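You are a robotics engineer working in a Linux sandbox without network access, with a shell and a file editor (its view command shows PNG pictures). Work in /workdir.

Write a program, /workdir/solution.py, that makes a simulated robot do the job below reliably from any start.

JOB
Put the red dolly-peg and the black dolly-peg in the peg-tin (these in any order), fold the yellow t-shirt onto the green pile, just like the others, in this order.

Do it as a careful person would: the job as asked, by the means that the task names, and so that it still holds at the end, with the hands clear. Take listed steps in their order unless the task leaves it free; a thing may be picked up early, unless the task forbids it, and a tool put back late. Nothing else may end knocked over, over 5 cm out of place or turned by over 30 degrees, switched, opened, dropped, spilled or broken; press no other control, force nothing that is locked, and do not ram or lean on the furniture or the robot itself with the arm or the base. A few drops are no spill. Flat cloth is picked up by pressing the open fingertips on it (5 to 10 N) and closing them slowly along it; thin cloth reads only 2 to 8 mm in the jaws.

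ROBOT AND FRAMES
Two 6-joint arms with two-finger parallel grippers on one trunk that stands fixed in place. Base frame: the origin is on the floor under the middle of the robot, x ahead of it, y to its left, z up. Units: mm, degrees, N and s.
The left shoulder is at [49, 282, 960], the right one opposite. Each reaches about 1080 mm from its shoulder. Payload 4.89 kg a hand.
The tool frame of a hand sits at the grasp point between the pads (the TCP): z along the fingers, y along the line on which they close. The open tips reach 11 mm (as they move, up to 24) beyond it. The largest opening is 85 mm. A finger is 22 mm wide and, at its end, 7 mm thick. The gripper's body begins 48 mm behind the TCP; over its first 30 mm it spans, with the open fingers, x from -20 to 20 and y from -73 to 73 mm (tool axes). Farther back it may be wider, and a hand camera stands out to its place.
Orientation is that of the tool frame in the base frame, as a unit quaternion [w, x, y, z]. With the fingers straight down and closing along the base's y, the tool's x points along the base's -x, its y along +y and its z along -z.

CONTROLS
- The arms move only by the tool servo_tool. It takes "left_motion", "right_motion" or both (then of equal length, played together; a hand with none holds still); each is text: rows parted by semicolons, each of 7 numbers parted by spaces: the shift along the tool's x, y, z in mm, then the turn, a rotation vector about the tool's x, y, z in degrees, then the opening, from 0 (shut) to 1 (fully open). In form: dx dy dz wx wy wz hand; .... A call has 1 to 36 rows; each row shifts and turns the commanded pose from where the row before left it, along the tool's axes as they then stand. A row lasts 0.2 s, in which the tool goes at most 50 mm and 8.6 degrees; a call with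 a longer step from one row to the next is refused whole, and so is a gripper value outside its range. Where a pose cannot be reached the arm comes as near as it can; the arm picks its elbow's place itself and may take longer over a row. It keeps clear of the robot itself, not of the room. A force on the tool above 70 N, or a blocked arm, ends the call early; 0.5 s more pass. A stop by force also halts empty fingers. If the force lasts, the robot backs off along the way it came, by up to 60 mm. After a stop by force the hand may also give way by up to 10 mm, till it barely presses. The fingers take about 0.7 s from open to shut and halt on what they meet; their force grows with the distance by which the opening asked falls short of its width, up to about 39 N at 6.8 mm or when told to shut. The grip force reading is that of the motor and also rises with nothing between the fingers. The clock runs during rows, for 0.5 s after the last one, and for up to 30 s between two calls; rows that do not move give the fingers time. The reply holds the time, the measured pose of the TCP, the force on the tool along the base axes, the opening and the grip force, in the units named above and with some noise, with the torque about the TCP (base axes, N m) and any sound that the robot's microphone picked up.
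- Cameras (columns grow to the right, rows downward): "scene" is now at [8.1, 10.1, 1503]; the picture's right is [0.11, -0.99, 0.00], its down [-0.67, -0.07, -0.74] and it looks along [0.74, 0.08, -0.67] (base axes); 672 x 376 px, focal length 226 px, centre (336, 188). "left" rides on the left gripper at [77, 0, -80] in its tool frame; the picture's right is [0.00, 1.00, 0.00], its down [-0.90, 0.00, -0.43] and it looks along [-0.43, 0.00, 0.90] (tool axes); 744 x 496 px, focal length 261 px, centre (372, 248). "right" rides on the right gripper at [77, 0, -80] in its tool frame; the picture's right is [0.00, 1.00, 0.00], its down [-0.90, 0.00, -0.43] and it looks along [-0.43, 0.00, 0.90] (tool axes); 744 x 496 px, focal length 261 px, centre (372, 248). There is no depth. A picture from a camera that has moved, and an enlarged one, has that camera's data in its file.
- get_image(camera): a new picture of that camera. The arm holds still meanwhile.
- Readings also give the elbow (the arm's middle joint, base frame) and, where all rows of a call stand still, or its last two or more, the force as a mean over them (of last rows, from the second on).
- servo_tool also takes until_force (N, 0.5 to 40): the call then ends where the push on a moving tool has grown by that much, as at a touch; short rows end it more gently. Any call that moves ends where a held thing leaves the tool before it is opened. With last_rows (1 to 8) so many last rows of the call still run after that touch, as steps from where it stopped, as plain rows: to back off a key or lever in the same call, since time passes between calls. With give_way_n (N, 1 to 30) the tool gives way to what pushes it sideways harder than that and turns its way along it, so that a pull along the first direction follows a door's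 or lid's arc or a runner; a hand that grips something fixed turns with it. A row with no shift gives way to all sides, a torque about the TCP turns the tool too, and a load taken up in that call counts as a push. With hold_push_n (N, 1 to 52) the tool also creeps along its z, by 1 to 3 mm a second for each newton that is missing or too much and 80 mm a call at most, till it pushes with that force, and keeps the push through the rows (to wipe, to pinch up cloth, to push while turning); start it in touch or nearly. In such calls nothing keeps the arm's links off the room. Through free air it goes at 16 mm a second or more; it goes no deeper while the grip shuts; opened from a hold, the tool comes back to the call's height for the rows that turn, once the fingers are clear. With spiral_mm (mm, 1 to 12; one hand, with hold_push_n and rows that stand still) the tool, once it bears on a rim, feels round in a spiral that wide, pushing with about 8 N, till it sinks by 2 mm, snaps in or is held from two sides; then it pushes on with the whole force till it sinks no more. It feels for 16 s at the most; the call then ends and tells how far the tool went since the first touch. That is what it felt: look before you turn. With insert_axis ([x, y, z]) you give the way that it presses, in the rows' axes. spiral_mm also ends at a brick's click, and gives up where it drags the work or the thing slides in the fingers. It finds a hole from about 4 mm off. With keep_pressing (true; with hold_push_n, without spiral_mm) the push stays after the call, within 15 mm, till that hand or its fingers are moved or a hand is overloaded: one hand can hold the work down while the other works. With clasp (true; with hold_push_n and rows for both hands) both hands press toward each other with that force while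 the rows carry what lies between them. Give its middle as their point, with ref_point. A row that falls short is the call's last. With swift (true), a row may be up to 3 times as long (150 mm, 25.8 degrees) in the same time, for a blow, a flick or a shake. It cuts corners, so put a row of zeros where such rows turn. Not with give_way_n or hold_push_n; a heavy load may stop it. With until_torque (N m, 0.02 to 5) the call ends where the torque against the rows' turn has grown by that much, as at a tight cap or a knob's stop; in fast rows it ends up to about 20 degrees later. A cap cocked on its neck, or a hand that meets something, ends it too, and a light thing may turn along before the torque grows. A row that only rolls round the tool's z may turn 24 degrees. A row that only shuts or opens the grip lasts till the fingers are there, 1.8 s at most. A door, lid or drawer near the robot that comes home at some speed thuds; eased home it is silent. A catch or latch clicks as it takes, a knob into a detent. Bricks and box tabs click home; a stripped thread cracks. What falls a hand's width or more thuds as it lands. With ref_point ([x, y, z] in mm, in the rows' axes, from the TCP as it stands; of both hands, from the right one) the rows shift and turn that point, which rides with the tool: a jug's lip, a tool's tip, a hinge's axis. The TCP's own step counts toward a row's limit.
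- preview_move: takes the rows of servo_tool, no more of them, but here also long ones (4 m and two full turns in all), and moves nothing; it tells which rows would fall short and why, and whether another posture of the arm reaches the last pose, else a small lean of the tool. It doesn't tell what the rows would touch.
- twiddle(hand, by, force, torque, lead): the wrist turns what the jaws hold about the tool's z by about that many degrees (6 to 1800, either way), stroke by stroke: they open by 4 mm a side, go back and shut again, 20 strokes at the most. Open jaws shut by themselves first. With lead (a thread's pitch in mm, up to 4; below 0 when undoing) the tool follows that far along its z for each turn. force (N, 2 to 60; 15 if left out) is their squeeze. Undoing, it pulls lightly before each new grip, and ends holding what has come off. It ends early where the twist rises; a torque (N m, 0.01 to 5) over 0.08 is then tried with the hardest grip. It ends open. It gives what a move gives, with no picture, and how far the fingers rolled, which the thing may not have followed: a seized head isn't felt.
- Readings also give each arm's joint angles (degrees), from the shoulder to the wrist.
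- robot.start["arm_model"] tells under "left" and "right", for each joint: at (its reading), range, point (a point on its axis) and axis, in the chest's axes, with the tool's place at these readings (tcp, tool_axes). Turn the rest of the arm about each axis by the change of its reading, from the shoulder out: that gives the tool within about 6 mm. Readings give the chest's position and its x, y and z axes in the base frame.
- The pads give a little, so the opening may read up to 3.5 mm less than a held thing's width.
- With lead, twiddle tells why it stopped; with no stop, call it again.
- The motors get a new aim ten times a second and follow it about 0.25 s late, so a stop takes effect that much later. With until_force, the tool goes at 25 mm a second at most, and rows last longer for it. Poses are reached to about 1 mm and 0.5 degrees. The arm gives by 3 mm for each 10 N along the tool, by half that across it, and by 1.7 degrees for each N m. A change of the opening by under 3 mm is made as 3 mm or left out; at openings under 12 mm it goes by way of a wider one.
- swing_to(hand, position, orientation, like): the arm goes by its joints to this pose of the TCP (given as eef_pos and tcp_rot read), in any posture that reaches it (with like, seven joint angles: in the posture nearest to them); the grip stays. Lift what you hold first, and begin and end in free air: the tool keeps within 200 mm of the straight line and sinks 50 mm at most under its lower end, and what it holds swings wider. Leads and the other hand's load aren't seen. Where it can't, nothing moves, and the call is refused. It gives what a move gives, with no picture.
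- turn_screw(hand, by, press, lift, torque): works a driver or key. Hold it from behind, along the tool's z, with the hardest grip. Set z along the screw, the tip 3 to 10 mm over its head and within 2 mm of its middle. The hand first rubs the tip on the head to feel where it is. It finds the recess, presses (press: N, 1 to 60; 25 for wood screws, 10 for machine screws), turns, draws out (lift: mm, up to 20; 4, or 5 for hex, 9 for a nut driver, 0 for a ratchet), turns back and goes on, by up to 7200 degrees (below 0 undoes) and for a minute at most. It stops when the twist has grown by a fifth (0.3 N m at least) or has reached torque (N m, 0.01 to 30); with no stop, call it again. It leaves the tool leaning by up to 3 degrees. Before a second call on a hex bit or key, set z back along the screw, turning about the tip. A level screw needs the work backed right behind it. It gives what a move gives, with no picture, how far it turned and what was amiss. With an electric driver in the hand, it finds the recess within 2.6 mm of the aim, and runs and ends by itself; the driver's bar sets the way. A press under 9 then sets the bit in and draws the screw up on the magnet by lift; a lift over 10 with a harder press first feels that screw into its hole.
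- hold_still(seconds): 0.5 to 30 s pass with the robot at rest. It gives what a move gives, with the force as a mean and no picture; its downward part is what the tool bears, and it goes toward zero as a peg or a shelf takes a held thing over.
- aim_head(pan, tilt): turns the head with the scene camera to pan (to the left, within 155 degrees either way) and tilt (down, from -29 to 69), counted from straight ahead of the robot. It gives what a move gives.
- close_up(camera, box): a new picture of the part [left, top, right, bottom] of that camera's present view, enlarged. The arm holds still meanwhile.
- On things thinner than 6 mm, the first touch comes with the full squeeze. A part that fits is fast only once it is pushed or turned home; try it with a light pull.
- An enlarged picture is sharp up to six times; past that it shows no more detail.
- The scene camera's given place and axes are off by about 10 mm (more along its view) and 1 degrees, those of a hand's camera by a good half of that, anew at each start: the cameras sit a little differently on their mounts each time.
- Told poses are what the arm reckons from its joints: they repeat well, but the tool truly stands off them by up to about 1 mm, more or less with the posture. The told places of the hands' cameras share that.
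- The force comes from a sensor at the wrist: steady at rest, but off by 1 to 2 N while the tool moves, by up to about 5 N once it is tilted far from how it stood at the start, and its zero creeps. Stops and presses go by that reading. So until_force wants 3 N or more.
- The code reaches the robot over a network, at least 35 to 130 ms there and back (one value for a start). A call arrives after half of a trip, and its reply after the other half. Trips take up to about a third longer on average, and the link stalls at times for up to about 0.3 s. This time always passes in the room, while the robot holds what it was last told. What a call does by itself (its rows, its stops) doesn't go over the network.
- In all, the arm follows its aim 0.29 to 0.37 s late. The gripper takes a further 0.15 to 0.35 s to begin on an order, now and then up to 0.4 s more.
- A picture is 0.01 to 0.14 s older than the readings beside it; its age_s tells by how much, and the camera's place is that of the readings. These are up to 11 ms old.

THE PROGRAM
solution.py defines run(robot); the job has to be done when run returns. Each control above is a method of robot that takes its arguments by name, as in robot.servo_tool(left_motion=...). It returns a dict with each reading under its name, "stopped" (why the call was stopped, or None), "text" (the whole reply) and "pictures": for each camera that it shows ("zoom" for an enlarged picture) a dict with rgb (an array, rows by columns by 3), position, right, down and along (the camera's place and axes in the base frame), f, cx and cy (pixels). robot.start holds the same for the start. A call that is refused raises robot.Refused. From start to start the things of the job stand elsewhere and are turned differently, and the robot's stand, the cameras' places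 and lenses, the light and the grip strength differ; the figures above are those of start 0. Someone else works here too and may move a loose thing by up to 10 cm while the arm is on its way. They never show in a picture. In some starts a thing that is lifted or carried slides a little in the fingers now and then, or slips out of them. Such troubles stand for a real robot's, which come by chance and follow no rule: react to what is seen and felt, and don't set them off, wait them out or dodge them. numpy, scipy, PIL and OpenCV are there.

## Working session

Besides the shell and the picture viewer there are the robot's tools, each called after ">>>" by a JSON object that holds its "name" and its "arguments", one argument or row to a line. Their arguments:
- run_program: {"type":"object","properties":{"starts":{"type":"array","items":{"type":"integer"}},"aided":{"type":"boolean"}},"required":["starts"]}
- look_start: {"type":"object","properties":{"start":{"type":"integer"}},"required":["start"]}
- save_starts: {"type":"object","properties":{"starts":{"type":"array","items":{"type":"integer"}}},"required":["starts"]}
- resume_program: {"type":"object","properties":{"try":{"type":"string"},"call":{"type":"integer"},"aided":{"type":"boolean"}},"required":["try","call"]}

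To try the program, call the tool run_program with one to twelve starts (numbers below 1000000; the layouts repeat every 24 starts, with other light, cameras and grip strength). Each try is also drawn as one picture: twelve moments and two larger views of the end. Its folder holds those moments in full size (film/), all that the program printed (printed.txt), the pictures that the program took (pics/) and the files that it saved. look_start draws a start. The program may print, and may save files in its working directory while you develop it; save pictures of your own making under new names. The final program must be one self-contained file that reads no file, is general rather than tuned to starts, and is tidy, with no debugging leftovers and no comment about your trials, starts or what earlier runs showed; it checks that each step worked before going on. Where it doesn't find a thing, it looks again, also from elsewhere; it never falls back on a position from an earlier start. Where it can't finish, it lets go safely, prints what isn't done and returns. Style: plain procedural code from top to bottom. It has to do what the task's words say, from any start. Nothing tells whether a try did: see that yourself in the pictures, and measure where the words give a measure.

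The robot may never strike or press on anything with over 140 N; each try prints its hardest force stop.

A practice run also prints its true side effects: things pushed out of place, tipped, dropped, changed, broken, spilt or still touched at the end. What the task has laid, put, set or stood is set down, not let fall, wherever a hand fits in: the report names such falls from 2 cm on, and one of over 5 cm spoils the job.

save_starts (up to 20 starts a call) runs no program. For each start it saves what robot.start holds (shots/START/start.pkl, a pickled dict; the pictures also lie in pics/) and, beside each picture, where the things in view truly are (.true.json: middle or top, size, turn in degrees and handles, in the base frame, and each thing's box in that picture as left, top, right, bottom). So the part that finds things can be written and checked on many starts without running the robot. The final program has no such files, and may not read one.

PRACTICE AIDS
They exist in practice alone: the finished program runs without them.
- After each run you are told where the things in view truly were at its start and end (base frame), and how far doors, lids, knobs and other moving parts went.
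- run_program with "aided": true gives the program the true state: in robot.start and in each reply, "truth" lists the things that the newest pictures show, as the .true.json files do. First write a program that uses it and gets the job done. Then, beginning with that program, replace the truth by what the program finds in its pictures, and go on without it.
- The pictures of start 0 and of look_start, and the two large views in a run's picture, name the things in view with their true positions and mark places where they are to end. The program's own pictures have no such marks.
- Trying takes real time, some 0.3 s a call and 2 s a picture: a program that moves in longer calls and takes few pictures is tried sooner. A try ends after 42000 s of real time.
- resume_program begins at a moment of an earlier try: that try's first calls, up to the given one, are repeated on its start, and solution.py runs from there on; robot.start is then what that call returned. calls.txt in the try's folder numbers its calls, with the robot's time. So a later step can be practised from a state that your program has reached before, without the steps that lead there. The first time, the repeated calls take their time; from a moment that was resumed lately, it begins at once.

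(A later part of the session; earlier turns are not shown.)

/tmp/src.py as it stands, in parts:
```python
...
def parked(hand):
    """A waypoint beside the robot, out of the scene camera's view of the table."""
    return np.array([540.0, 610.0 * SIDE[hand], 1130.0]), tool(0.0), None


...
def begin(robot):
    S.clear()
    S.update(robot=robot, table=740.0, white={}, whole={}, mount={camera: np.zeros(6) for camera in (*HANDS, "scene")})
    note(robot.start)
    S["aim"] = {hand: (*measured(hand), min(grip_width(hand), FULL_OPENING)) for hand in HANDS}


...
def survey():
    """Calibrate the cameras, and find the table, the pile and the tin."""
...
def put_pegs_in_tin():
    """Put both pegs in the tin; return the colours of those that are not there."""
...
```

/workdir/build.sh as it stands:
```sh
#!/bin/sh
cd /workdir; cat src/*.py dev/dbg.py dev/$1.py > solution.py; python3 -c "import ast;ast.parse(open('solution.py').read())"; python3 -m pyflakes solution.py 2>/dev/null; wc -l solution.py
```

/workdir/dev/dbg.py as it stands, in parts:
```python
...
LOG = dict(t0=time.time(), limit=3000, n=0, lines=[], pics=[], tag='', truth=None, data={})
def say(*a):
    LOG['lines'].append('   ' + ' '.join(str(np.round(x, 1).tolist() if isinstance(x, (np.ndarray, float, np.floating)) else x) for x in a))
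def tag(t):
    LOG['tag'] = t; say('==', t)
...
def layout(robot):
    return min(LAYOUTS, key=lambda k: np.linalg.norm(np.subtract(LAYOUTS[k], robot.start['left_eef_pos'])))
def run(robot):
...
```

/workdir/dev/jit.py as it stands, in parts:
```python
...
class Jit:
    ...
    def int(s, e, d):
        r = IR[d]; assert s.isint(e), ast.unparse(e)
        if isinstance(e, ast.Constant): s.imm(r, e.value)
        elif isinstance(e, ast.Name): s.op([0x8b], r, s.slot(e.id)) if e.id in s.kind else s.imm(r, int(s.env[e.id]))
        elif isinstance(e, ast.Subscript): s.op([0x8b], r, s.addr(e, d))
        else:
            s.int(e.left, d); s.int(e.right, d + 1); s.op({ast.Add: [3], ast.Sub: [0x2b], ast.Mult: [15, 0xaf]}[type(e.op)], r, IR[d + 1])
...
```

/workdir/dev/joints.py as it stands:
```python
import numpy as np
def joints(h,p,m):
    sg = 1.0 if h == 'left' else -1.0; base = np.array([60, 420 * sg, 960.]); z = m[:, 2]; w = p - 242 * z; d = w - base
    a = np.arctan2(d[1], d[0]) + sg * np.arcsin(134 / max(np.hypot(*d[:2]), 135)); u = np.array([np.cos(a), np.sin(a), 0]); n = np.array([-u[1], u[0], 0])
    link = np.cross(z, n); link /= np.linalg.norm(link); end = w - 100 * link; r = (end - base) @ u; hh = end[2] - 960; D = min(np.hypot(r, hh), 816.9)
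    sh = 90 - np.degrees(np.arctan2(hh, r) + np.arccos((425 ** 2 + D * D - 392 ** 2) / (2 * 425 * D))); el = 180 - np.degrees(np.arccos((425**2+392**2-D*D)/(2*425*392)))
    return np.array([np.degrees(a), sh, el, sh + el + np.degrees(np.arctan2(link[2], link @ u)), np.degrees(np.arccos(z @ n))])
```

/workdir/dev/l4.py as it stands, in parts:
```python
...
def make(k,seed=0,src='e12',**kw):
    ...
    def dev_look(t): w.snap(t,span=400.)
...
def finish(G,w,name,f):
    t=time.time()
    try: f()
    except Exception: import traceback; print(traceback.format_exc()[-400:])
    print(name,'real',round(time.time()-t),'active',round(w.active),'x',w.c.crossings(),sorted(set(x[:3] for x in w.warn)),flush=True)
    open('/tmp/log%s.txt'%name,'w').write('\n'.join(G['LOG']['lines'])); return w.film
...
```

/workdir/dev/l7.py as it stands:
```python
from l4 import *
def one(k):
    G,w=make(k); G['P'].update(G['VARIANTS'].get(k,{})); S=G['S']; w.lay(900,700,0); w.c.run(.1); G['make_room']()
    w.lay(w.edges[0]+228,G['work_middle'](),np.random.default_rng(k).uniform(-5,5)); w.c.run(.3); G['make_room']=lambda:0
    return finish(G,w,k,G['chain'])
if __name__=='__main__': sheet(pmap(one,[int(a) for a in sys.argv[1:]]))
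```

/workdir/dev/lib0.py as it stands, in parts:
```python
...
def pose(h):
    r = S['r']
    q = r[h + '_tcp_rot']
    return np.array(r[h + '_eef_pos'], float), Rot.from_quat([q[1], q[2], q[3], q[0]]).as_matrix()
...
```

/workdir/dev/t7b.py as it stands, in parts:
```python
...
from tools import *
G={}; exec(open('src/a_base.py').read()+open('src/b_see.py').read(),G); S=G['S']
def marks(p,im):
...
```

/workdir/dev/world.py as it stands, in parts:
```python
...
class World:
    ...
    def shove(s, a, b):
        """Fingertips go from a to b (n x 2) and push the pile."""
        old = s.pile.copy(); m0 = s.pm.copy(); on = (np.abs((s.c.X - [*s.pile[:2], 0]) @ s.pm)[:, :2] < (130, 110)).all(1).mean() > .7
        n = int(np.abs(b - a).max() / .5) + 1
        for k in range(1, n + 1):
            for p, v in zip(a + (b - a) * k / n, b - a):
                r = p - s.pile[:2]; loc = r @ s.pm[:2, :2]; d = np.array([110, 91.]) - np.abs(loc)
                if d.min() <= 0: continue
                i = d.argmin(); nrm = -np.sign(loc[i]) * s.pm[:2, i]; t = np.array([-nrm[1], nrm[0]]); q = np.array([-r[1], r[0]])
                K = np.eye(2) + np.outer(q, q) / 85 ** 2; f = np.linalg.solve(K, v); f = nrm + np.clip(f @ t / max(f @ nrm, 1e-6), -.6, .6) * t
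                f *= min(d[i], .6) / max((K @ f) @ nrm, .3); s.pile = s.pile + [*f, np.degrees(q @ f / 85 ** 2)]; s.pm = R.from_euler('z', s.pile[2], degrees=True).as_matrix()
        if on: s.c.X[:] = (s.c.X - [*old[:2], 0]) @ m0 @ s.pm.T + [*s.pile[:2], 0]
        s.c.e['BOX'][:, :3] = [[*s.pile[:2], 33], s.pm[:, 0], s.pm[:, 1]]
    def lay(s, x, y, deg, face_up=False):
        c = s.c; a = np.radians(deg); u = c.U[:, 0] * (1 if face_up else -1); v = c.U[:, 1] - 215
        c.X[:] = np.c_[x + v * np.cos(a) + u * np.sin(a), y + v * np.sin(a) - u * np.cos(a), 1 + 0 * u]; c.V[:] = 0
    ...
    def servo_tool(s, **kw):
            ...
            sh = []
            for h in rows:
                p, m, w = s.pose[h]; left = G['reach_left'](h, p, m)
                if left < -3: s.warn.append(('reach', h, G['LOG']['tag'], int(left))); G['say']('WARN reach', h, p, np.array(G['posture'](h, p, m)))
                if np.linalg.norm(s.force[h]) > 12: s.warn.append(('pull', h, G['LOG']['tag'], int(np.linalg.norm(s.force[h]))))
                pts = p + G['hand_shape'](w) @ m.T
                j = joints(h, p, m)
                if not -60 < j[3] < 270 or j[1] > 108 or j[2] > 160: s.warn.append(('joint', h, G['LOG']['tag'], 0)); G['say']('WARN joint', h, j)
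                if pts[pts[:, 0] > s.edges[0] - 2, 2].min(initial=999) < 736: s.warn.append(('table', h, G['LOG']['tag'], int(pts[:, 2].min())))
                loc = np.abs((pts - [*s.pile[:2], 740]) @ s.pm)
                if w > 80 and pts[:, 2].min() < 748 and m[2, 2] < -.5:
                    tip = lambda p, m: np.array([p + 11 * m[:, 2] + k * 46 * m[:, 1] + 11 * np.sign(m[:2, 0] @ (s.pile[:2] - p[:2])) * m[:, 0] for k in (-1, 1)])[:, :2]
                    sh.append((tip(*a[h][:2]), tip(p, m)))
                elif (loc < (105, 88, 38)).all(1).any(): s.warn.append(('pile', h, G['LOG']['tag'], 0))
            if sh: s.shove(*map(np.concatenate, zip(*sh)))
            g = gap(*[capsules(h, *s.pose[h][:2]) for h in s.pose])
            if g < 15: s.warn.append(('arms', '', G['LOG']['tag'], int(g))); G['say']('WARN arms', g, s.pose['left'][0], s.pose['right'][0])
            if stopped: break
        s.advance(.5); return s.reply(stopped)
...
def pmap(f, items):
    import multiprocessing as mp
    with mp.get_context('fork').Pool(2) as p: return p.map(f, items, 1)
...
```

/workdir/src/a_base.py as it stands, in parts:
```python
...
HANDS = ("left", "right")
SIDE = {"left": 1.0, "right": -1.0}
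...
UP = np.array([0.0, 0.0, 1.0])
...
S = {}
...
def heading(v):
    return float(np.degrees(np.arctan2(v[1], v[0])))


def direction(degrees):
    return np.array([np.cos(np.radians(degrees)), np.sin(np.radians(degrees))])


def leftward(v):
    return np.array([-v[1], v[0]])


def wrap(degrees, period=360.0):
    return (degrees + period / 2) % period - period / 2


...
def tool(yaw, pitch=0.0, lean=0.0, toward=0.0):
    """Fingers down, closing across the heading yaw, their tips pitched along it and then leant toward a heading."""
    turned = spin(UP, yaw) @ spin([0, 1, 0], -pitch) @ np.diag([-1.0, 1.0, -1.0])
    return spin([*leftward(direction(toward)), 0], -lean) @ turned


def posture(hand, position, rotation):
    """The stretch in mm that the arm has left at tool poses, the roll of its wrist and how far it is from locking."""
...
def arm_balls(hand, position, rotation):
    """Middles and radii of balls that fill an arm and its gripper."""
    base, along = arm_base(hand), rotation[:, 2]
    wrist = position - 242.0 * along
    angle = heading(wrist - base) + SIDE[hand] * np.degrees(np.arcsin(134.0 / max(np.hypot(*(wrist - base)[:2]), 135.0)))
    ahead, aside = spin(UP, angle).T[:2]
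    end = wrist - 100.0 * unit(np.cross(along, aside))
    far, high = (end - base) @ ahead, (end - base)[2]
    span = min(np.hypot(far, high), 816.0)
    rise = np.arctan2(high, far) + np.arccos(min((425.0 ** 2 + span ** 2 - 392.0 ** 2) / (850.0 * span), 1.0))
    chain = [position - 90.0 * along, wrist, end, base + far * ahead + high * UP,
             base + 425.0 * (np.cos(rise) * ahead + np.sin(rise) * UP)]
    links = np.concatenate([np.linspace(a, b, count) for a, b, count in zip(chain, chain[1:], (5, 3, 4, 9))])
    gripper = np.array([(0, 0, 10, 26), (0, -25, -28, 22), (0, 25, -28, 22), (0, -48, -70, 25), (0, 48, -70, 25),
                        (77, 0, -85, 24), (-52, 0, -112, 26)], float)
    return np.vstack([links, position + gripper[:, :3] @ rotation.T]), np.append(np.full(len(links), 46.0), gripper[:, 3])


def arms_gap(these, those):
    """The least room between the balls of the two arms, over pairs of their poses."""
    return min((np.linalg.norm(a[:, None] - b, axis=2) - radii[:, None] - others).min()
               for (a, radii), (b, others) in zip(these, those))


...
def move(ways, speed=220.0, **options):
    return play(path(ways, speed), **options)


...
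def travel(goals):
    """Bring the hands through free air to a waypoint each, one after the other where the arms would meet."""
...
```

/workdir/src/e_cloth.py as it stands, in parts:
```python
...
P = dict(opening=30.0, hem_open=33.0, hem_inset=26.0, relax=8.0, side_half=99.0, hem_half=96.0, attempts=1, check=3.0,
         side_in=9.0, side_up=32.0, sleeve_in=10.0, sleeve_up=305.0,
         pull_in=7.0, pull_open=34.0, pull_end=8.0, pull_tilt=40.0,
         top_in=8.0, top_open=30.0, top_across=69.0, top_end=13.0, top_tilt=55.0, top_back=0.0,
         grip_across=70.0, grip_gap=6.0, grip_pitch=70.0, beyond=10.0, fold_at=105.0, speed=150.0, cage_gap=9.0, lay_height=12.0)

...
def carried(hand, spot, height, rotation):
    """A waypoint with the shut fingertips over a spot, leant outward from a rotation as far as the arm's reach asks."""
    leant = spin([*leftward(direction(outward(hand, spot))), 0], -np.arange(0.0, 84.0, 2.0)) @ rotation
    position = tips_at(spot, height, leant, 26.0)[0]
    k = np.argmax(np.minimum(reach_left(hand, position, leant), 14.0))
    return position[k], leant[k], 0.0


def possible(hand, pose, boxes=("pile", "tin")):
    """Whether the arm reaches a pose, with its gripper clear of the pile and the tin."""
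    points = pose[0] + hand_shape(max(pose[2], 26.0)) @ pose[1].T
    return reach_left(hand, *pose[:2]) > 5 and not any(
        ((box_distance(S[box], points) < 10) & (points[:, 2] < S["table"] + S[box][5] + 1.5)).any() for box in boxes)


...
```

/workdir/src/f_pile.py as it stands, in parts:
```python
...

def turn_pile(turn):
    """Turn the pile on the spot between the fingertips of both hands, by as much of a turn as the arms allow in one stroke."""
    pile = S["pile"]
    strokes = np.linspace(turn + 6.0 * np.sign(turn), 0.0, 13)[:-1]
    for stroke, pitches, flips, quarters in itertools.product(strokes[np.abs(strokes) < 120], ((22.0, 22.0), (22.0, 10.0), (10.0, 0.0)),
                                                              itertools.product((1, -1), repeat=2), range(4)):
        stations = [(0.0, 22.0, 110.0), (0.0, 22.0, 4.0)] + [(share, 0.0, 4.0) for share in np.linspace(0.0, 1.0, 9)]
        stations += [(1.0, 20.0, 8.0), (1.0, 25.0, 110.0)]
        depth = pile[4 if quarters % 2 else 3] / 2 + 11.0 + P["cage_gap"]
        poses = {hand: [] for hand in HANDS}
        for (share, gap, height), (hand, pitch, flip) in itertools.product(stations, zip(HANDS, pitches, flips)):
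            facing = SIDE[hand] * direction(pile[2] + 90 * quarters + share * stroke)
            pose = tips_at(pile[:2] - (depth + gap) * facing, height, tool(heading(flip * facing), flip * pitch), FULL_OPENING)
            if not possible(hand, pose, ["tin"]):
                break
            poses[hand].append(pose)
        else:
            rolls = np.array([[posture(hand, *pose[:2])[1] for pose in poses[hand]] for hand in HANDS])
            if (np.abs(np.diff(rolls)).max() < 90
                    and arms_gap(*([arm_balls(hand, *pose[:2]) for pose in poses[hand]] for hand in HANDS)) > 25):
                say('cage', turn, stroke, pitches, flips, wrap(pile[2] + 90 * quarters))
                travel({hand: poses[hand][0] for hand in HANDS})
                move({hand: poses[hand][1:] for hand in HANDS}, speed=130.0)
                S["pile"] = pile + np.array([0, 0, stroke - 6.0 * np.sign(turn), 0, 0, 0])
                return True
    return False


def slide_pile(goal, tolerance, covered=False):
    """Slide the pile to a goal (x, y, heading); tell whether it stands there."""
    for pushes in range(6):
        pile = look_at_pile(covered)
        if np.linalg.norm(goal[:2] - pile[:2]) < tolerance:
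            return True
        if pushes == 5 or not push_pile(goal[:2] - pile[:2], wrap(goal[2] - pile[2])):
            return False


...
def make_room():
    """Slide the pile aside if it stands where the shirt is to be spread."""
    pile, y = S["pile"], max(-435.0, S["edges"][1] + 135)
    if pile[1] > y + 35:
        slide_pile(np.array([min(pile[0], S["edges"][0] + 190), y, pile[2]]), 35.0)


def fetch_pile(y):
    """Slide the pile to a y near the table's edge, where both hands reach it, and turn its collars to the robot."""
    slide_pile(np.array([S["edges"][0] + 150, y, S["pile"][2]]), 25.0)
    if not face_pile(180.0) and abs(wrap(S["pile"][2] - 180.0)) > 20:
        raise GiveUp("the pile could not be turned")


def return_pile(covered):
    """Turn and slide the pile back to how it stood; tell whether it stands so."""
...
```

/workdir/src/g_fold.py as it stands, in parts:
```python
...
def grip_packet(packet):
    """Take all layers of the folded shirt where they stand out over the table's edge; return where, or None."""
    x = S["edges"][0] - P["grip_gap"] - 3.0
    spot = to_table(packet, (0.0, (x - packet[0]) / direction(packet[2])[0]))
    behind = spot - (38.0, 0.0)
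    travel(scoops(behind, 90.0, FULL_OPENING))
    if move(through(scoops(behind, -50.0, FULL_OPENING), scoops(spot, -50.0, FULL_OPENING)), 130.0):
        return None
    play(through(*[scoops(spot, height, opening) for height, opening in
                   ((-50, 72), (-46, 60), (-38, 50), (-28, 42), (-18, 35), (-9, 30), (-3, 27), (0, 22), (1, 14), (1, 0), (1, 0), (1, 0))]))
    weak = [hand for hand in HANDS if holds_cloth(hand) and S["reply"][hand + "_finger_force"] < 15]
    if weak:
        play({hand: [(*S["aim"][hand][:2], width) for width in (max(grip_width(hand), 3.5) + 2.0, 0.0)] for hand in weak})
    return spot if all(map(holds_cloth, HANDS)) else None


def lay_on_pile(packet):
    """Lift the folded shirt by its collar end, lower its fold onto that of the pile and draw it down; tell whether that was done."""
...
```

View /workdir/v/a.png

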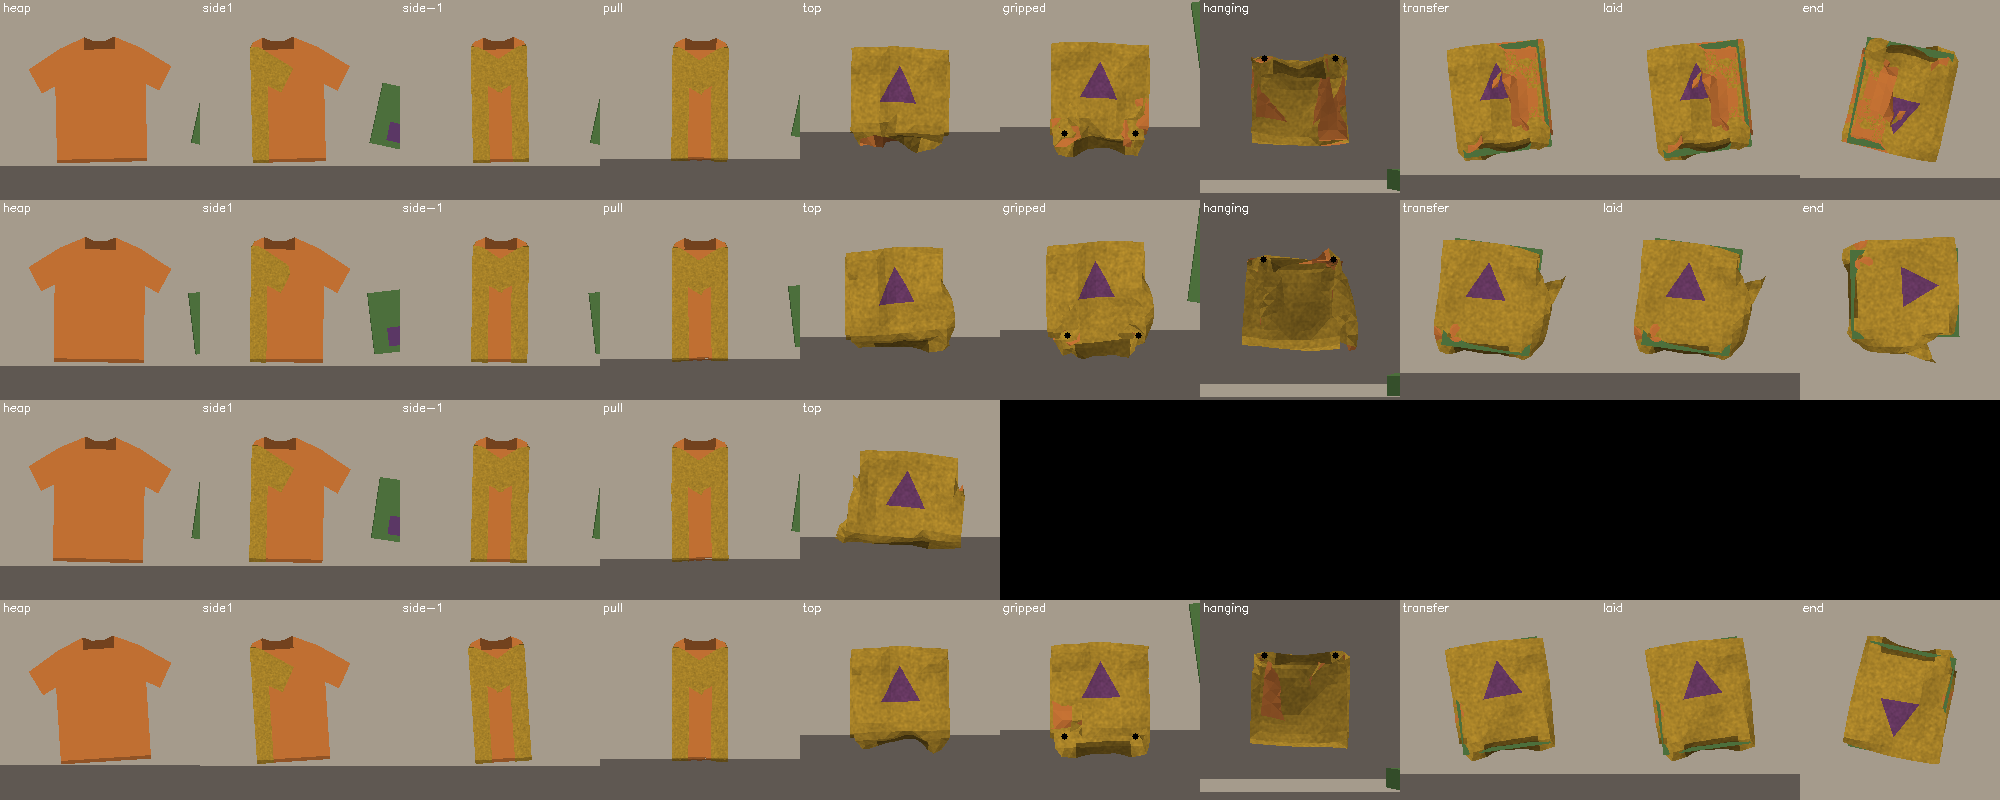

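```bash
cd /workdir && for k in 0 19 22; do grep -v "^#" /tmp/log$k.txt | sed -n '/== pull/,$p' | cut -c1-260; echo; done
```

```text
   == pull
   pull [604.7, -5.4, 1.3, 0.0, 426.7, 189.3] [582.0, 1.0] 151.0 {'right': ([612.0, -73.0], 91, 0), 'left': ([608.0, 55.0], -89, 0)}
   == top
   top [587.7, 4.4, -0.6, 0.0, 416.7, 189.0] [577.0, 4.5] 258.8 {'right': ([990.0, -65.0], 67, 30, 0), 'left': ([988.0, 67.0], -69, 30, 0)}
   packet True [759.5, 5.2, 180.3, 0.0, 188.0, 186.7] 700
   == fetch
   pile [758.7, -424.3, -12.5, 216.6, 182.5, 40.0] []
   push 1.0 right 22.0 1 [-18.7, 154.5] -0.0 19.4 -32.1
   pile [742.4, -279.1, -12.5, 216.7, 181.5, 40.0] []
   cage -167.5 -86.8 (22.0, 10.0) (1, -1) -12.5
   WARN arms 11.4 [591.7, -245.8, 863.9] [891.0, -311.9, 862.3]
   pile [742.7, -278.6, -86.9, 219.7, 180.5, 40.0] []
   cage -93.1 -99.1 (22.0, 10.0) (1, -1) 3.1
   WARN arms 1.8 [606.7, -285.9, 863.9] [876.6, -271.4, 862.3]
   WARN arms 10.0 [606.7, -285.9, 851.1] [876.6, -271.4, 849.5]
   pile [743.3, -278.7, -171.5, 215.6, 181.6, 40.0] []
   cage -8.5 -14.5 (22.0, 22.0) (1, 1) -81.5
   pile [743.5, -279.2, -171.9, 215.5, 181.9, 40.0] []
   cage -8.1 -14.1 (22.0, 22.0) (1, 1) -81.9
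   pile [743.7, -279.3, -172.1, 215.9, 182.0, 40.0] []
   == transfer
   flat left [[135.0, 13.0], [135.0, 3.0], [131.0, 378.0], [130.0, 388.0], [66.0, 376.0], [66.0, 386.0], [76.0, 2.0], [122.0, 11.0], [122.0, 1.0], [116.0, 376.0], [115.0, 386.0], [80.0, 376.0], [80.0, 386.0]]
   flat right [[-80.0, 6.0], [-120.0, 10.0], [-120.0, 0.0], [-110.0, 371.0], [-110.0, 381.0], [-87.0, 370.0], [-86.0, 380.0], [-68.0, 3.0], [-134.0, 10.0], [-124.0, 372.0], [-124.0, 382.0], [-73.0, 370.0], [-73.0, 380.0]]
   hangs (np.float64(170.82347373116158), np.False_)
   final [-5.1, -101.5] -1.2 [208.2, 163.6] [-94.0, -106.2] [83.6, 108.5] 479
   == home
   pile [743.7, -279.3, -172.1, 215.9, 182.0, 40.0] []
   cage 161.1 83.6 (22.0, 10.0) (1, -1) -82.1
   WARN arms 4.2 [604.4, -282.7, 851.1] [880.8, -275.9, 849.5]
   WARN arms -5.3 [603.8, -282.7, 863.9] [881.5, -275.8, 862.3]
   WARN arms -9.4 [597.9, -275.1, 896.3] [871.6, -277.6, 895.9]
   pile [742.0, -284.7, -104.7, 215.9, 182.0, 40.0] []
   cage 93.7 99.7 (22.0, 10.0) (1, -1) -104.7
   WARN arms -1.2 [587.5, -271.2, 825.3] [894.3, -298.1, 823.7]
   WARN arms -19.4 [586.3, -271.0, 851.1] [895.6, -298.2, 849.5]
   WARN arms -28.6 [585.6, -271.0, 863.9] [896.2, -298.2, 862.3]
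   WARN arms -28.9 [579.8, -263.3, 896.2] [886.3, -299.7, 895.8]
   pile [744.7, -289.7, -18.4, 215.9, 182.0, 40.0] []
   pile [744.1, -289.3, -18.2, 215.9, 182.0, 40.0] []
   push 1.0 right 22.0 1 [22.4, -72.7] 7.2 26.0 -46.0
   pile [754.0, -352.9, -11.5, 215.9, 182.0, 40.0] []

   == pull
   pull [604.3, 57.7, -0.8, 0.0, 426.9, 189.2] [582.0, 53.7] 151.3 {'right': ([608.0, -4.0], 89, 0), 'left': ([610.0, 124.0], -91, 0)}
   == top
   top [588.0, 53.5, 0.1, 0.0, 417.7, 188.9] [577.0, 53.4] 266.8 {'right': ([990.0, -12.0], 33, 25, 0), 'left': ([990.0, 120.0], -58, 20, 0)}
   packet True [765.1, 59.9, 186.5, 0.0, 205.5, 200.6] 701
   == fetch
   pile [748.8, -354.6, 6.8, 217.3, 182.1, 40.0] []
   push 1.0 right 22.0 1 [-8.8, 139.5] 0.0 -3.1 5.0
   pile [741.5, -227.5, 7.0, 215.7, 181.2, 40.0] []
   cage 173.0 89.5 (22.0, 10.0) (1, -1) -83.0
   WARN arms 9.7 [604.6, -243.0, 825.7] [876.2, -212.2, 824.2]
   WARN arms -8.5 [603.4, -243.1, 851.2] [877.4, -212.0, 849.6]
   WARN arms -18.2 [602.7, -243.2, 863.9] [878.0, -212.0, 862.3]
   WARN arms -19.5 [596.5, -235.6, 896.7] [868.2, -214.5, 896.2]
   pile [742.0, -228.9, 81.9, 218.8, 178.4, 40.0] []
   cage 98.1 104.1 (22.0, 10.0) (1, -1) -98.1
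   WARN arms -0.1 [588.7, -244.9, 775.6] [893.1, -213.0, 774.1]
   WARN arms -19.0 [587.5, -245.0, 800.8] [894.3, -212.8, 799.3]
   WARN arms -40.4 [586.3, -245.2, 826.0] [895.5, -212.7, 824.5]
   WARN arms -63.3 [585.1, -245.3, 851.3] [896.8, -212.6, 849.7]
   WARN arms -73.8 [584.5, -245.4, 863.9] [897.4, -212.5, 862.3]
   WARN arms -66.1 [578.2, -237.4, 897.5] [887.2, -215.0, 897.2]
   pile [742.1, -230.9, 172.5, 215.7, 181.7, 40.0] []
   == transfer
   flat left [[146.0, 6.0], [136.0, 379.0], [135.0, 389.0], [59.0, 377.0], [59.0, 387.0], [67.0, 2.0], [133.0, 8.0], [124.0, 378.0], [124.0, 388.0], [73.0, 376.0], [73.0, 386.0]]
   flat right [[-92.0, 1.0], [-112.0, 6.0], [-87.0, 393.0], [-90.0, 403.0], [-76.0, 1.0], [-122.0, 8.0], [-67.0, 393.0], [-66.0, 403.0]]
   hangs (np.float64(180.8410439374876), np.False_)
   final [-2.6, -103.0] 2.6 [205.9, 198.2] [-99.5, -103.5] [108.6, 100.9] 786
   == home
   pile [742.1, -230.9, 172.5, 215.7, 181.7, 40.0] []
   cage -164.4 -99.4 (22.0, 10.0) (1, -1) -7.5
   WARN arms -2.6 [589.6, -210.7, 863.9] [892.4, -250.7, 862.3]
   WARN arms 2.7 [589.6, -210.7, 851.0] [892.4, -250.7, 849.5]
   WARN arms 14.2 [589.6, -210.7, 825.3] [892.4, -250.7, 823.8]
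   pile [728.8, -237.0, -5.4, 215.7, 181.7, 40.0] []
   cage 13.5 19.5 (22.0, 22.0) (1, 1) -95.4
   pile [750.7, -244.0, 25.0, 215.7, 181.7, 40.0] []
   cage -16.9 -22.9 (22.0, 22.0) (1, 1) -65.0
   pile [772.4, -247.0, -10.4, 215.7, 181.7, 40.0] []
   cage 18.5 24.5 (22.0, 22.0) (1, 1) -100.4
   pile [792.6, -252.5, 25.6, 215.7, 181.7, 40.0] []
   cage -17.5 -23.5 (22.0, 22.0) (1, 1) -64.4
   pile [813.9, -256.1, -10.4, 215.7, 181.7, 40.0] []
   pile [813.6, -256.2, -10.3, 215.7, 181.7, 40.0] []
   push 1.0 right 22.0 1 [-51.3, 61.2] 13.3 26.0 -45.8
   pile [790.7, -179.8, -0.8, 215.7, 181.7, 40.0] []

   == pull
   pull [652.5, 4.5, 358.6, 0.0, 427.8, 189.2] [630.0, -2.1] 159.2 {'right': ([656.0, -56.0], 89, 0), 'left': ([660.0, 72.0], -91, 0)}
   == top
   top [634.1, -3.4, 0.3, 0.0, 419.0, 189.1] [625.0, -3.4] 320.5 {'right': ([1038.0, -68.0], 8, 35, 0), 'left': ([1038.0, 64.0], -43, 35, 0)}
   WARN joint left [-18.7, 59.2, 128.9, 270.8, 94.2]
   packet True [807.1, -8.6, 174.8, 0.0, 184.6, 217.6] 773
   == fetch
   pile [830.6, -425.3, -8.4, 217.6, 183.3, 40.0] []
   push 1.0 right 22.0 1 [-42.6, 141.8] 0.3 25.0 -43.0
   pile [802.7, -297.4, -8.2, 215.5, 182.4, 40.0] []
   cage -171.8 -74.1 (10.0, 0.0) (1, -1) -8.2
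   pile [804.1, -295.5, -69.8, 216.7, 178.7, 40.0] []
   cage -110.2 -19.4 (22.0, 22.0) (1, 1) -69.8
   pile [802.4, -295.1, -76.3, 217.1, 181.1, 40.0] []
   cage -103.7 -18.3 (22.0, 22.0) (1, 1) -76.3
   pile [801.3, -294.8, -80.5, 218.3, 181.9, 40.0] []
   cage -99.5 -17.6 (22.0, 22.0) (1, 1) -80.5
   pile [801.2, -294.6, -83.5, 219.0, 181.9, 40.0] []
   cage -96.5 -8.5 (22.0, 22.0) (1, 1) -83.5
   pile [801.1, -294.7, -83.6, 219.0, 181.9, 40.0] []
   cage -96.4 -8.5 (22.0, 22.0) (1, 1) -83.6
   pile [801.3, -294.5, -83.4, 219.0, 181.9, 40.0] []
```

```bash
cd /workdir && python3 - <<'E'
s=open('src/a_base.py').read()
s=s.replace('''    chain = [position - 90.0 * along, wrist, end, base + far * ahead + high * UP,
             base + 425.0 * (np.cos(rise) * ahead + np.sin(rise) * UP)]
    links = np.concatenate([np.linspace(a, b, count) for a, b, count in zip(chain, chain[1:], (5, 3, 4, 9))])
''','''    elbow, inward = base + 425.0 * (np.cos(rise) * ahead + np.sin(rise) * UP), -138.0 * SIDE[hand] * aside
    chain = [position - 90.0 * along, wrist, end, base + far * ahead + high * UP, elbow, elbow + inward, base + inward]
    links = np.concatenate([np.linspace(a, b, count) for a, b, count in zip(chain, chain[1:], (5, 3, 4, 9, 3, 7))])
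''')
s=s.replace("np.append(np.full(len(links), 46.0), gripper[:, 3])","np.r_[np.repeat((46.0, 62.0), (21, 10)), gripper[:, 3]]")
open('src/a_base.py','w').write(s)
s=open('src/f_pile.py').read()
a=s.index('def turn_pile'); b=s.index('def slide_pile')
s=s[:a]+'''def twisting_way(hand, inward, stroke, pitch, flip):
    """Waypoints on which shut fingertips push low on one side of the pile, near its corner, and go round with it."""
    pile = S["pile"]
    depth, side = pile[3:5][::-1 if round((inward - pile[2]) / 90) % 2 else 1] / 2
    stations = [(0.0, 22.0, 110.0), (0.0, 22.0, 4.0)] + [(share, 0.0, 4.0) for share in np.linspace(0.0, 1.0, 9)]
    way = []
    for share, gap, height in stations + [(1.0, 20.0, 8.0), (1.0, 25.0, 110.0)]:
        facing = direction(inward + share * stroke)
        spot = pile[:2] - (depth + 11.0 + P["cage_gap"] + gap) * facing - np.sign(stroke) * (side - 35.0) * leftward(facing)
        way.append(carried(hand, spot, height, tool(heading(flip * facing), flip * pitch)))
        if not possible(hand, way[-1], ["tin"]) or not -0.06 < way[-1][1][:2, 2] @ facing < 0.7:
            return None
    return way if np.abs(np.diff([posture(hand, *pose[:2])[1] for pose in way])).max() < 90 else None


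def turn_pile(turn):
    """Twist the pile on the spot between both hands, by as much of a turn as the arms allow in one stroke."""
    pile = S["pile"]
    for stroke in np.linspace(np.clip(turn, -120.0, 120.0), 0.0, 13)[:-1]:
        for inward in pile[2] + np.arange(0.0, 360.0, 90.0):
            options = [[way for pitch in (20.0, 8.0) for flip in (1, -1)
                        for way in [twisting_way(hand, inward + 90 * (1 - SIDE[hand]), stroke, pitch, flip)] if way] for hand in HANDS]
            for ways in itertools.product(*options):
                if arms_gap(*([arm_balls(hand, *pose[:2]) for pose in way] for hand, way in zip(HANDS, ways))) > 25:
                    say('cage', turn, stroke, wrap(inward), [round(np.degrees(np.arccos(-w[k][1][2, 2]))) for w in ways for k in (2, -3)])
                    travel({hand: way[0] for hand, way in zip(HANDS, ways)})
                    move({hand: way[1:] for hand, way in zip(HANDS, ways)}, speed=130.0)
                    S["pile"] = pile + np.array([0, 0, stroke, 0, 0, 0])
                    return True
    return False


'''+s[b:]
open('src/f_pile.py','w').write(s)
s=open('src/e_cloth.py').read().replace("cage_gap=9.0","cage_gap=2.0"); open('src/e_cloth.py','w').write(s)
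s=open('dev/world.py').read()
s=s.replace("if w > 80 and pts[:, 2].min() < 748 and m[2, 2] < -.5:","if (w > 80 or G['LOG']['tag'] in ('fetch', 'home')) and pts[:, 2].min() < 748 and m[2, 2] < -.5:")
s=s.replace("p + 11 * m[:, 2] + k * 46 * m[:, 1]","p + G['tip_reach'](w) * m[:, 2] + k * (w / 2 + 4) * m[:, 1]")
s=s.replace("< 736: s.warn.append(('table', h, G['LOG']['tag'], int(pts[:, 2].min())))","< 736: s.warn.append(('table', h, G['LOG']['tag'], int(pts[:, 2].min()))); G['say']('WARN table', h, p, w)")
s=s.replace("s.pile = s.pile + [*f, np.degrees(q @ f / 85 ** 2)]","s.pile = s.pile + [*f, np.degrees(q @ f / 85 ** 2)]")
open('dev/world.py','w').write(s)
E
cat > dev/l10.py <<'E'
from l4 import *
def one(a):
    k,y,seed=a
    G,w=make(k,seed); S=G['S']; w.lay(900,700,0); w.c.run(.1); G['make_room'](); G['tag']('fetch')
    def f():
        G['fetch_pile'](y); G['tag']('home'); print(G['return_pile'](False),(S['pile']-S['home'])[:3].round())
    finish(G,w,'%d_%d'%(k,-y),f)
    print('\n'.join(l[:110] for l in G['LOG']['lines'] if l.startswith(('   cage','   pile','   WARN'))))
if __name__=='__main__': pmap(one,[(0,-275,0),(22,-275,0),(10,-275,0),(23,-230,0)])
E
cd dev; time python3 l10.py; grep -h "WARN table" /tmp/log0.txt
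```

```text
True [-7.  5.  0.]
0_275 real 3 active 0 x 0 [('pile', 'left', 'fetch'), ('pile', 'left', 'home')]
True [ -7. -15.  -1.]
22_275 real 4 active 0 x 0 [('pile', 'left', 'fetch')]
   pile [766.5, -362.0, -11.0, 216.7, 182.6, 40.0] []
   pile [758.7, -424.1, -12.5, 216.7, 182.4, 40.0] []
   pile [758.8, -424.2, -12.4, 216.8, 182.6, 40.0] []
   pile [743.1, -286.3, -12.4, 216.4, 182.1, 40.0] []
   cage -167.6 -120.0 -12.4 [20, 41, 20, 20]
   pile [741.8, -276.3, -121.6, 216.7, 177.9, 40.0] []
   cage -58.4 -58.4 -31.6 [20, 20, 20, 20]
   pile [743.6, -276.6, -174.6, 215.9, 182.4, 40.0] []
   pile [743.6, -276.5, -174.6, 215.9, 182.1, 40.0] []
   cage 163.6 120.0 -84.6 [20, 43, 8, 8]
   pile [734.0, -275.4, -65.2, 216.5, 178.6, 40.0] []
   cage 54.2 54.2 -155.2 [20, 20, 20, 20]
   pile [735.9, -275.7, -15.4, 216.7, 181.6, 40.0] []
   pile [735.9, -275.6, -15.4, 216.6, 181.5, 40.0] []
   pile [745.7, -350.6, -11.4, 216.7, 182.5, 40.0] []
   pile [759.6, -356.5, -10.7, 217.0, 182.6, 40.0] []
True [2. 3. 0.]
10_275 real 4 active 0 x 0 [('pile', 'left', 'fetch')]
   pile [860.2, -239.7, -7.0, 220.6, 181.9, 40.0] []
   pile [830.5, -424.9, -8.2, 217.2, 183.7, 40.0] []
   pile [830.5, -425.2, -8.4, 217.6, 183.0, 40.0] []
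   pile [800.4, -286.1, -8.2, 215.8, 182.1, 40.0] []
   cage -171.8 -120.0 -8.2 [20, 60, 12, 20]
   pile [795.3, -268.6, -111.9, 216.5, 178.4, 40.0] []
   cage -68.1 -68.1 -21.9 [20, 27, 20, 20]
   pile [797.7, -268.9, -175.9, 216.8, 182.2, 40.0] []
   pile [797.7, -268.9, -175.9, 216.6, 182.3, 40.0] []
   cage 168.9 50.0 -85.9 [20, 20, 20, 15]
   pile [796.5, -269.7, -132.1, 216.8, 177.8, 40.0] []
   cage 125.1 110.0 -132.1 [14, 8, 20, 12]
   pile [796.7, -271.0, -27.3, 216.8, 178.5, 40.0] []
   cage 20.3 20.3 -117.3 [20, 20, 20, 20]
   pile [796.7, -270.6, -11.0, 215.6, 182.4, 40.0] []
   pile [796.7, -270.6, -11.0, 215.8, 182.3, 40.0] []
   pile [853.2, -254.9, -7.7, 219.7, 182.3, 40.0] []
True [-9.  1.  2.]
23_230 real 4 active 0 x 0 [('pile', 'left', 'home')]
   pile [780.8, -221.9, 26.0, 217.1, 178.0, 40.0] []
   pile [794.8, -421.2, 24.8, 218.5, 178.1, 40.0] []
   pile [795.2, -421.1, 24.8, 217.9, 178.3, 40.0] []
   pile [745.1, -236.3, 24.9, 216.5, 178.0, 40.0] []
   cage 155.1 120.0 -155.1 [20, 20, 20, 20]
   pile [745.6, -235.7, 140.4, 216.7, 178.3, 40.0] []
   cage 39.6 39.6 -129.6 [20, 20, 20, 20]
   pile [746.4, -235.6, 174.6, 215.7, 181.7, 40.0] []
   pile [746.4, -235.5, 174.7, 215.7, 181.8, 40.0] []
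   cage -148.7 -120.0 -5.3 [20, 30, 20, 20]
   pile [746.3, -236.2, 58.0, 216.5, 178.1, 40.0] []
   cage -31.9 -31.9 -122.0 [28, 42, 20, 20]
   pile [749.2, -217.7, 42.6, 216.9, 178.3, 40.0] []
   cage -16.5 -16.5 -137.4 [32, 39, 20, 20]
   pile [752.5, -210.5, 36.0, 216.5, 178.5, 40.0] []
   cage -10.0 -10.0 -144.0 [35, 38, 20, 20]
   pile [755.2, -207.0, 32.9, 216.7, 178.5, 40.0] []
   pile [755.2, -207.1, 32.8, 216.6, 178.2, 40.0] []
   pile [771.9, -221.1, 27.9, 216.6, 178.3, 40.0] []
   pile [784.7, -366.0, -30.0, 217.0, 178.3, 40.0] []
   pile [772.4, -421.4, -31.4, 216.5, 178.3, 40.0] []
   pile [772.6, -421.5, -31.4, 216.7, 178.5, 40.0] []
   pile [796.8, -298.8, -31.3, 216.6, 178.5, 40.0] []
   pile [747.8, -278.6, -31.2, 216.7, 178.4, 40.0] []
   cage -148.8 -120.0 -31.2 [20, 60, 20, 20]
   pile [749.2, -255.8, -133.3, 216.6, 178.4, 40.0] []
   cage -46.7 -46.7 -43.3 [20, 20, 20, 20]
   pile [751.2, -255.9, -175.0, 215.7, 181.7, 40.0] []
   pile [751.2, -255.9, -175.0, 215.8, 181.7, 40.0] []
   cage 145.1 50.0 -85.0 [20, 20, 20, 20]
   pile [749.7, -256.8, -132.0, 216.8, 178.2, 40.0] []
   cage 102.0 102.0 -132.0 [20, 20, 20, 19]
   pile [750.0, -257.0, -34.9, 216.1, 178.3, 40.0] []
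   pile [750.0, -256.9, -34.8, 215.9, 178.2, 40.0] []
   pile [807.4, -339.8, -30.3, 216.8, 178.5, 40.0] []
   pile [786.7, -363.2, -29.7, 216.8, 178.4, 40.0] []
real	0m10.015s
user	0m17.379s
sys	0m1.201s
```

```bash
cd /workdir && python3 - <<'E'
s=open('src/f_pile.py').read()
s=s.replace('''        if not possible(hand, way[-1], ["tin"]) or not -0.06 < way[-1][1][:2, 2] @ facing < 0.7:''','''        fingers = way[-1][1][:, 2]
        if not possible(hand, way[-1], ["tin"]) or fingers[:2] @ facing < -0.06 or fingers[2] > -0.8:''')
open('src/f_pile.py','w').write(s)
s=open('dev/world.py').read()
s=s.replace("pts[:, 2].min() < 748 and m[2, 2] < -.5","pts[:, 2].min() < 756 and m[2, 2] < -.5")
open('dev/world.py','w').write(s)
E
cd dev; python3 l10.py | grep -v "^   pile"; python3 l7.py 0 22; grep -h "WARN" /tmp/log0.txt /tmp/log22.txt; grep -B3 -A3 "WARN table" /tmp/log0.txt | cut -c1-200 | head -20
```

```text
True [-14.  10.   0.]
0_275 real 5 active 0 x 0 []
True [-7.  1.  0.]
22_275 real 5 active 0 x 0 []
   cage -171.8 -100.0 -8.2 [8, 31, 12, 20]
   cage -75.1 -75.1 -14.9 [20, 32, 18, 20]
   cage 168.8 50.0 -85.8 [20, 20, 20, 15]
   cage 124.1 100.0 -131.1 [26, 20, 20, 14]
   cage 30.0 30.0 -127.0 [22, 20, 20, 20]
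True [-7. -3.  2.]
23_230 real 3 active 0 x 0 []
   cage -167.6 -120.0 -12.4 [8, 34, 20, 20]
   cage -51.7 -51.7 -38.3 [20, 21, 20, 20]
   cage 164.6 50.0 -85.6 [20, 20, 8, 8]
   cage 121.4 100.0 -132.4 [21, 20, 8, 8]
   cage 26.2 26.2 -127.2 [20, 20, 20, 20]
True [5. 8. 0.]
10_275 real 5 active 0 x 0 []
   cage -148.8 -100.0 -31.2 [8, 33, 20, 20]
   cage -52.4 -52.4 -37.6 [20, 21, 20, 20]
   cage 146.4 50.0 -86.4 [20, 20, 8, 8]
   cage 103.1 103.1 -133.1 [10, 8, 8, 8]
   cage 155.1 120.0 -155.1 [20, 20, 20, 20]
   cage 39.6 39.6 -129.6 [20, 20, 20, 20]
   cage -148.7 -120.0 -5.3 [20, 30, 20, 20]
   cage -31.9 -31.9 -32.0 [20, 20, 20, 20]
packet 169 [185. 218.] -5; on pile [ -95. -101.] [111. 102.] 2
True [-14.   4.   1.]
22 real 32 active 35 x 122 [('joint', 'left', 'top'), ('table', 'left', 'transfer'), ('table', 'right', 'transfer')]
packet 170 [188. 187.] 0; on pile [ -94. -104.] [ 89. 120.] -2
True [-16.   6.  -0.]
0 real 32 active 34 x 723 [('table', 'left', 'transfer'), ('table', 'right', 'transfer')]
   WARN table left [585.5, 73.0, 733.6] 85.0
   WARN table right [585.5, -64.7, 733.6] 85.0
   WARN table left [579.0, 74.7, 729.1] 72.0
   WARN table right [579.0, -66.4, 729.1] 72.0
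   WARN joint left [-18.7, 59.2, 128.9, 270.8, 94.2]
   WARN table left [633.5, 76.6, 733.5] 85.0
   WARN table right [633.5, -61.2, 733.5] 85.0
   WARN table left [626.9, 78.2, 729.1] 72.0
   WARN table right [627.0, -62.9, 729.1] 72.0
   pile [743.9, -280.5, -175.6, 216.2, 182.0, 40.0] []
   == transfer
#60 t=101.6 real 0 rows 9 {'swift': True} l [547.5, 73.0, 873.6] F[0.0, 0.0, 0.0] w85.0 g0 r [547.5, -64.7, 873.6] F[0.0, 0.0, 0.0] w85.0 g0 
   WARN table left [585.5, 73.0, 733.6] 85.0
   WARN table right [585.5, -64.7, 733.6] 85.0
#61 t=103.9 real 0 rows 8  l [585.5, 73.0, 733.6] F[0.0, 0.0, 0.0] w85.0 g0 r [585.5, -64.7, 733.6] F[0.0, 0.0, 0.0] w85.0 g0 
   WARN table left [579.0, 74.7, 729.1] 72.0
   WARN table right [579.0, -66.4, 729.1] 72.0
   flat left [[135.0, 13.0], [135.0, 3.0], [131.0, 378.0], [130.0, 388.0], [66.0, 376.0], [66.0, 386.0], [76.0, 2.0], [122.0, 11.0], [122.0, 1.0], [116.0, 377.0], [115.0, 386.0], [80.0, 376.0], [80.0,
   flat right [[-80.0, 6.0], [-120.0, 10.0], [-119.0, 0.0], [-110.0, 371.0], [-110.0, 381.0], [-87.0, 370.0], [-86.0, 380.0], [-68.0, 3.0], [-134.0, 10.0], [-124.0, 372.0], [-124.0, 382.0], [-73.0, 37
#62 t=106.9 real 1 rows 12  l [559.2, 79.6, 749.2] F[-0.1, 0.0, 0.2] w9.0 g0 r [559.2, -71.3, 749.2] F[0.0, 0.0, -0.1] w9.0 g0 
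```

```bash
cd /workdir && python3 - <<'E'
s=open('src/f_pile.py').read()
s=s.replace('''    for stroke in np.linspace(np.clip(turn, -120.0, 120.0), 0.0, 13)[:-1]:
''','''    strokes = [stroke for stroke in (turn, *range(-120, 121, 10)) if abs(stroke) <= 120 and abs(wrap(turn - stroke)) < abs(turn) - 5]
    for stroke in sorted(strokes, key=lambda stroke: abs(wrap(turn - stroke))):
''')
open('src/f_pile.py','w').write(s)
s=open('src/g_fold.py').read()
s=s.replace("((-50, 72), (-46, 60), (-38, 50), (-28, 42), (-18, 35), (-9, 30), (-3, 27), (0, 22), (1, 14), (1, 0), (1, 0), (1, 0))","((-46, 72), (-38, 62), (-28, 52), (-18, 42), (-9, 32), (-3, 26), (0, 20), (1, 14), (1, 0), (1, 0), (1, 0))")
open('src/g_fold.py','w').write(s)
s=open('dev/world.py').read()
s=s.replace("if pts[pts[:, 0] > s.edges[0] - 2, 2].min(initial=999) < 736:","if pts[(pts[:, 0] > s.edges[0] - 2) & (np.abs(G['hand_shape'](w)[:, 1]) > w / 2), 2].min(initial=999) < 736:")
open('dev/world.py','w').write(s)
E
cat > dev/e13.py <<'E'
def main(robot):
    k = layout(robot); LOG['limit'] = 2500
    begin(robot); survey()
    left = put_pegs_in_tin()
    say('edges', np.array(S['edges']), 'tin', S['tin'], 'pile', S['pile'], 'left over', left)
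    if left: print('left over', left)
    chain(k)
def chain(k=0):
    y = {0: 0.0, 9: -20.0, 19: 50.0, 22: 0.0, 23: 70.0, 10: 20.0}.get(k, 0.0)
    P['cage_gap'] = {0: 2.0, 9: 6.0, 19: -2.0}.get(k, 2.0)
    tag('room'); make_room()
    tag('fetch'); fetch_pile(y - 275.0)
    tag('transfer')
    packet = np.array([S['edges'][0] + 171, y, 180.0, 0, 200, 184])
    g0 = grip_packet
    def fake(packet):
        g0(packet); x = S['edges'][0] - 9.0
        say('joints', S['reply'].get('left_joint angles'), S['reply'].get('right_joint angles'))
        return np.array([x, packet[1]])
    h0 = holds_cloth
    globals().update(grip_packet=fake, holds_cloth=lambda hand: True)
    print(lay_on_pile(packet))
    globals().update(grip_packet=g0, holds_cloth=h0)
    say('joints', S['reply'].get('left_joint angles'), S['reply'].get('right_joint angles'))
    tag('home'); print(return_pile(False), (S['pile'] - S['home'])[:3].round())
    travel({hand: parked(hand) for hand in HANDS}); dev_look('end')
E
cat > dev/l11.py <<'E'
from l4 import *
def one(k):
    G,w=make(k,src='e13'); w.lay(900,700,0); w.c.run(.1)
    finish(G,w,k,lambda:G['chain'](k))
    print('\n'.join(l[:110] for l in G['LOG']['lines'] if l.startswith(('   cage','   WARN'))))
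if __name__=='__main__': pmap(one,[0,9,19,22,23,10])
E
cd dev; python3 l11.py; cd ..; ./build.sh e13
```

```text
True
True [  -5.   11. -360.]
0 real 4 active 0 x 0 []
True
True [-8.  3.  0.]
9 real 6 active 0 x 0 []
   cage -167.6 -120 -12.4 [8, 34, 20, 20]
   cage -51.7 -51.7 -38.3 [20, 21, 20, 20]
   cage 164.6 -120 4.4 [8, 23, 8, 8]
   cage -78.8 -78.8 -22.2 [20, 28, 20, 20]
True
True [  -6.  -12. -360.]
19 real 4 active 0 x 0 []
   cage -166.5 -110 -13.5 [8, 32, 20, 20]
   cage -64.1 -64.1 -25.9 [20, 23, 20, 20]
   cage 160.1 40 -82.0 [20, 20, 20, 20]
   cage 129.4 100 -141.3 [24, 20, 20, 20]
   cage 38.3 38.3 -140.2 [21, 20, 20, 20]
True
True [  -6.    1. -360.]
22 real 4 active 0 x 0 []
   cage 173.0 -120 7.0 [8, 16, 18, 20]
   cage -65.8 -65.8 -24.2 [20, 20, 20, 20]
   cage -174.4 -120 2.5 [8, 19, 18, 20]
   cage -53.4 -53.4 -28.5 [20, 20, 20, 20]
True
True [-14.  -4.   1.]
23 real 4 active 0 x 0 []
   cage -171.8 -100 -8.2 [8, 31, 12, 20]
   cage -75.1 -75.1 -14.9 [20, 32, 18, 20]
   cage 168.7 -110 4.3 [8, 30, 8, 20]
   cage -85.7 -85.7 -11.3 [8, 33, 16, 20]
True
True [4. 4. 0.]
10 real 5 active 0 x 0 []
1798 solution.py
```

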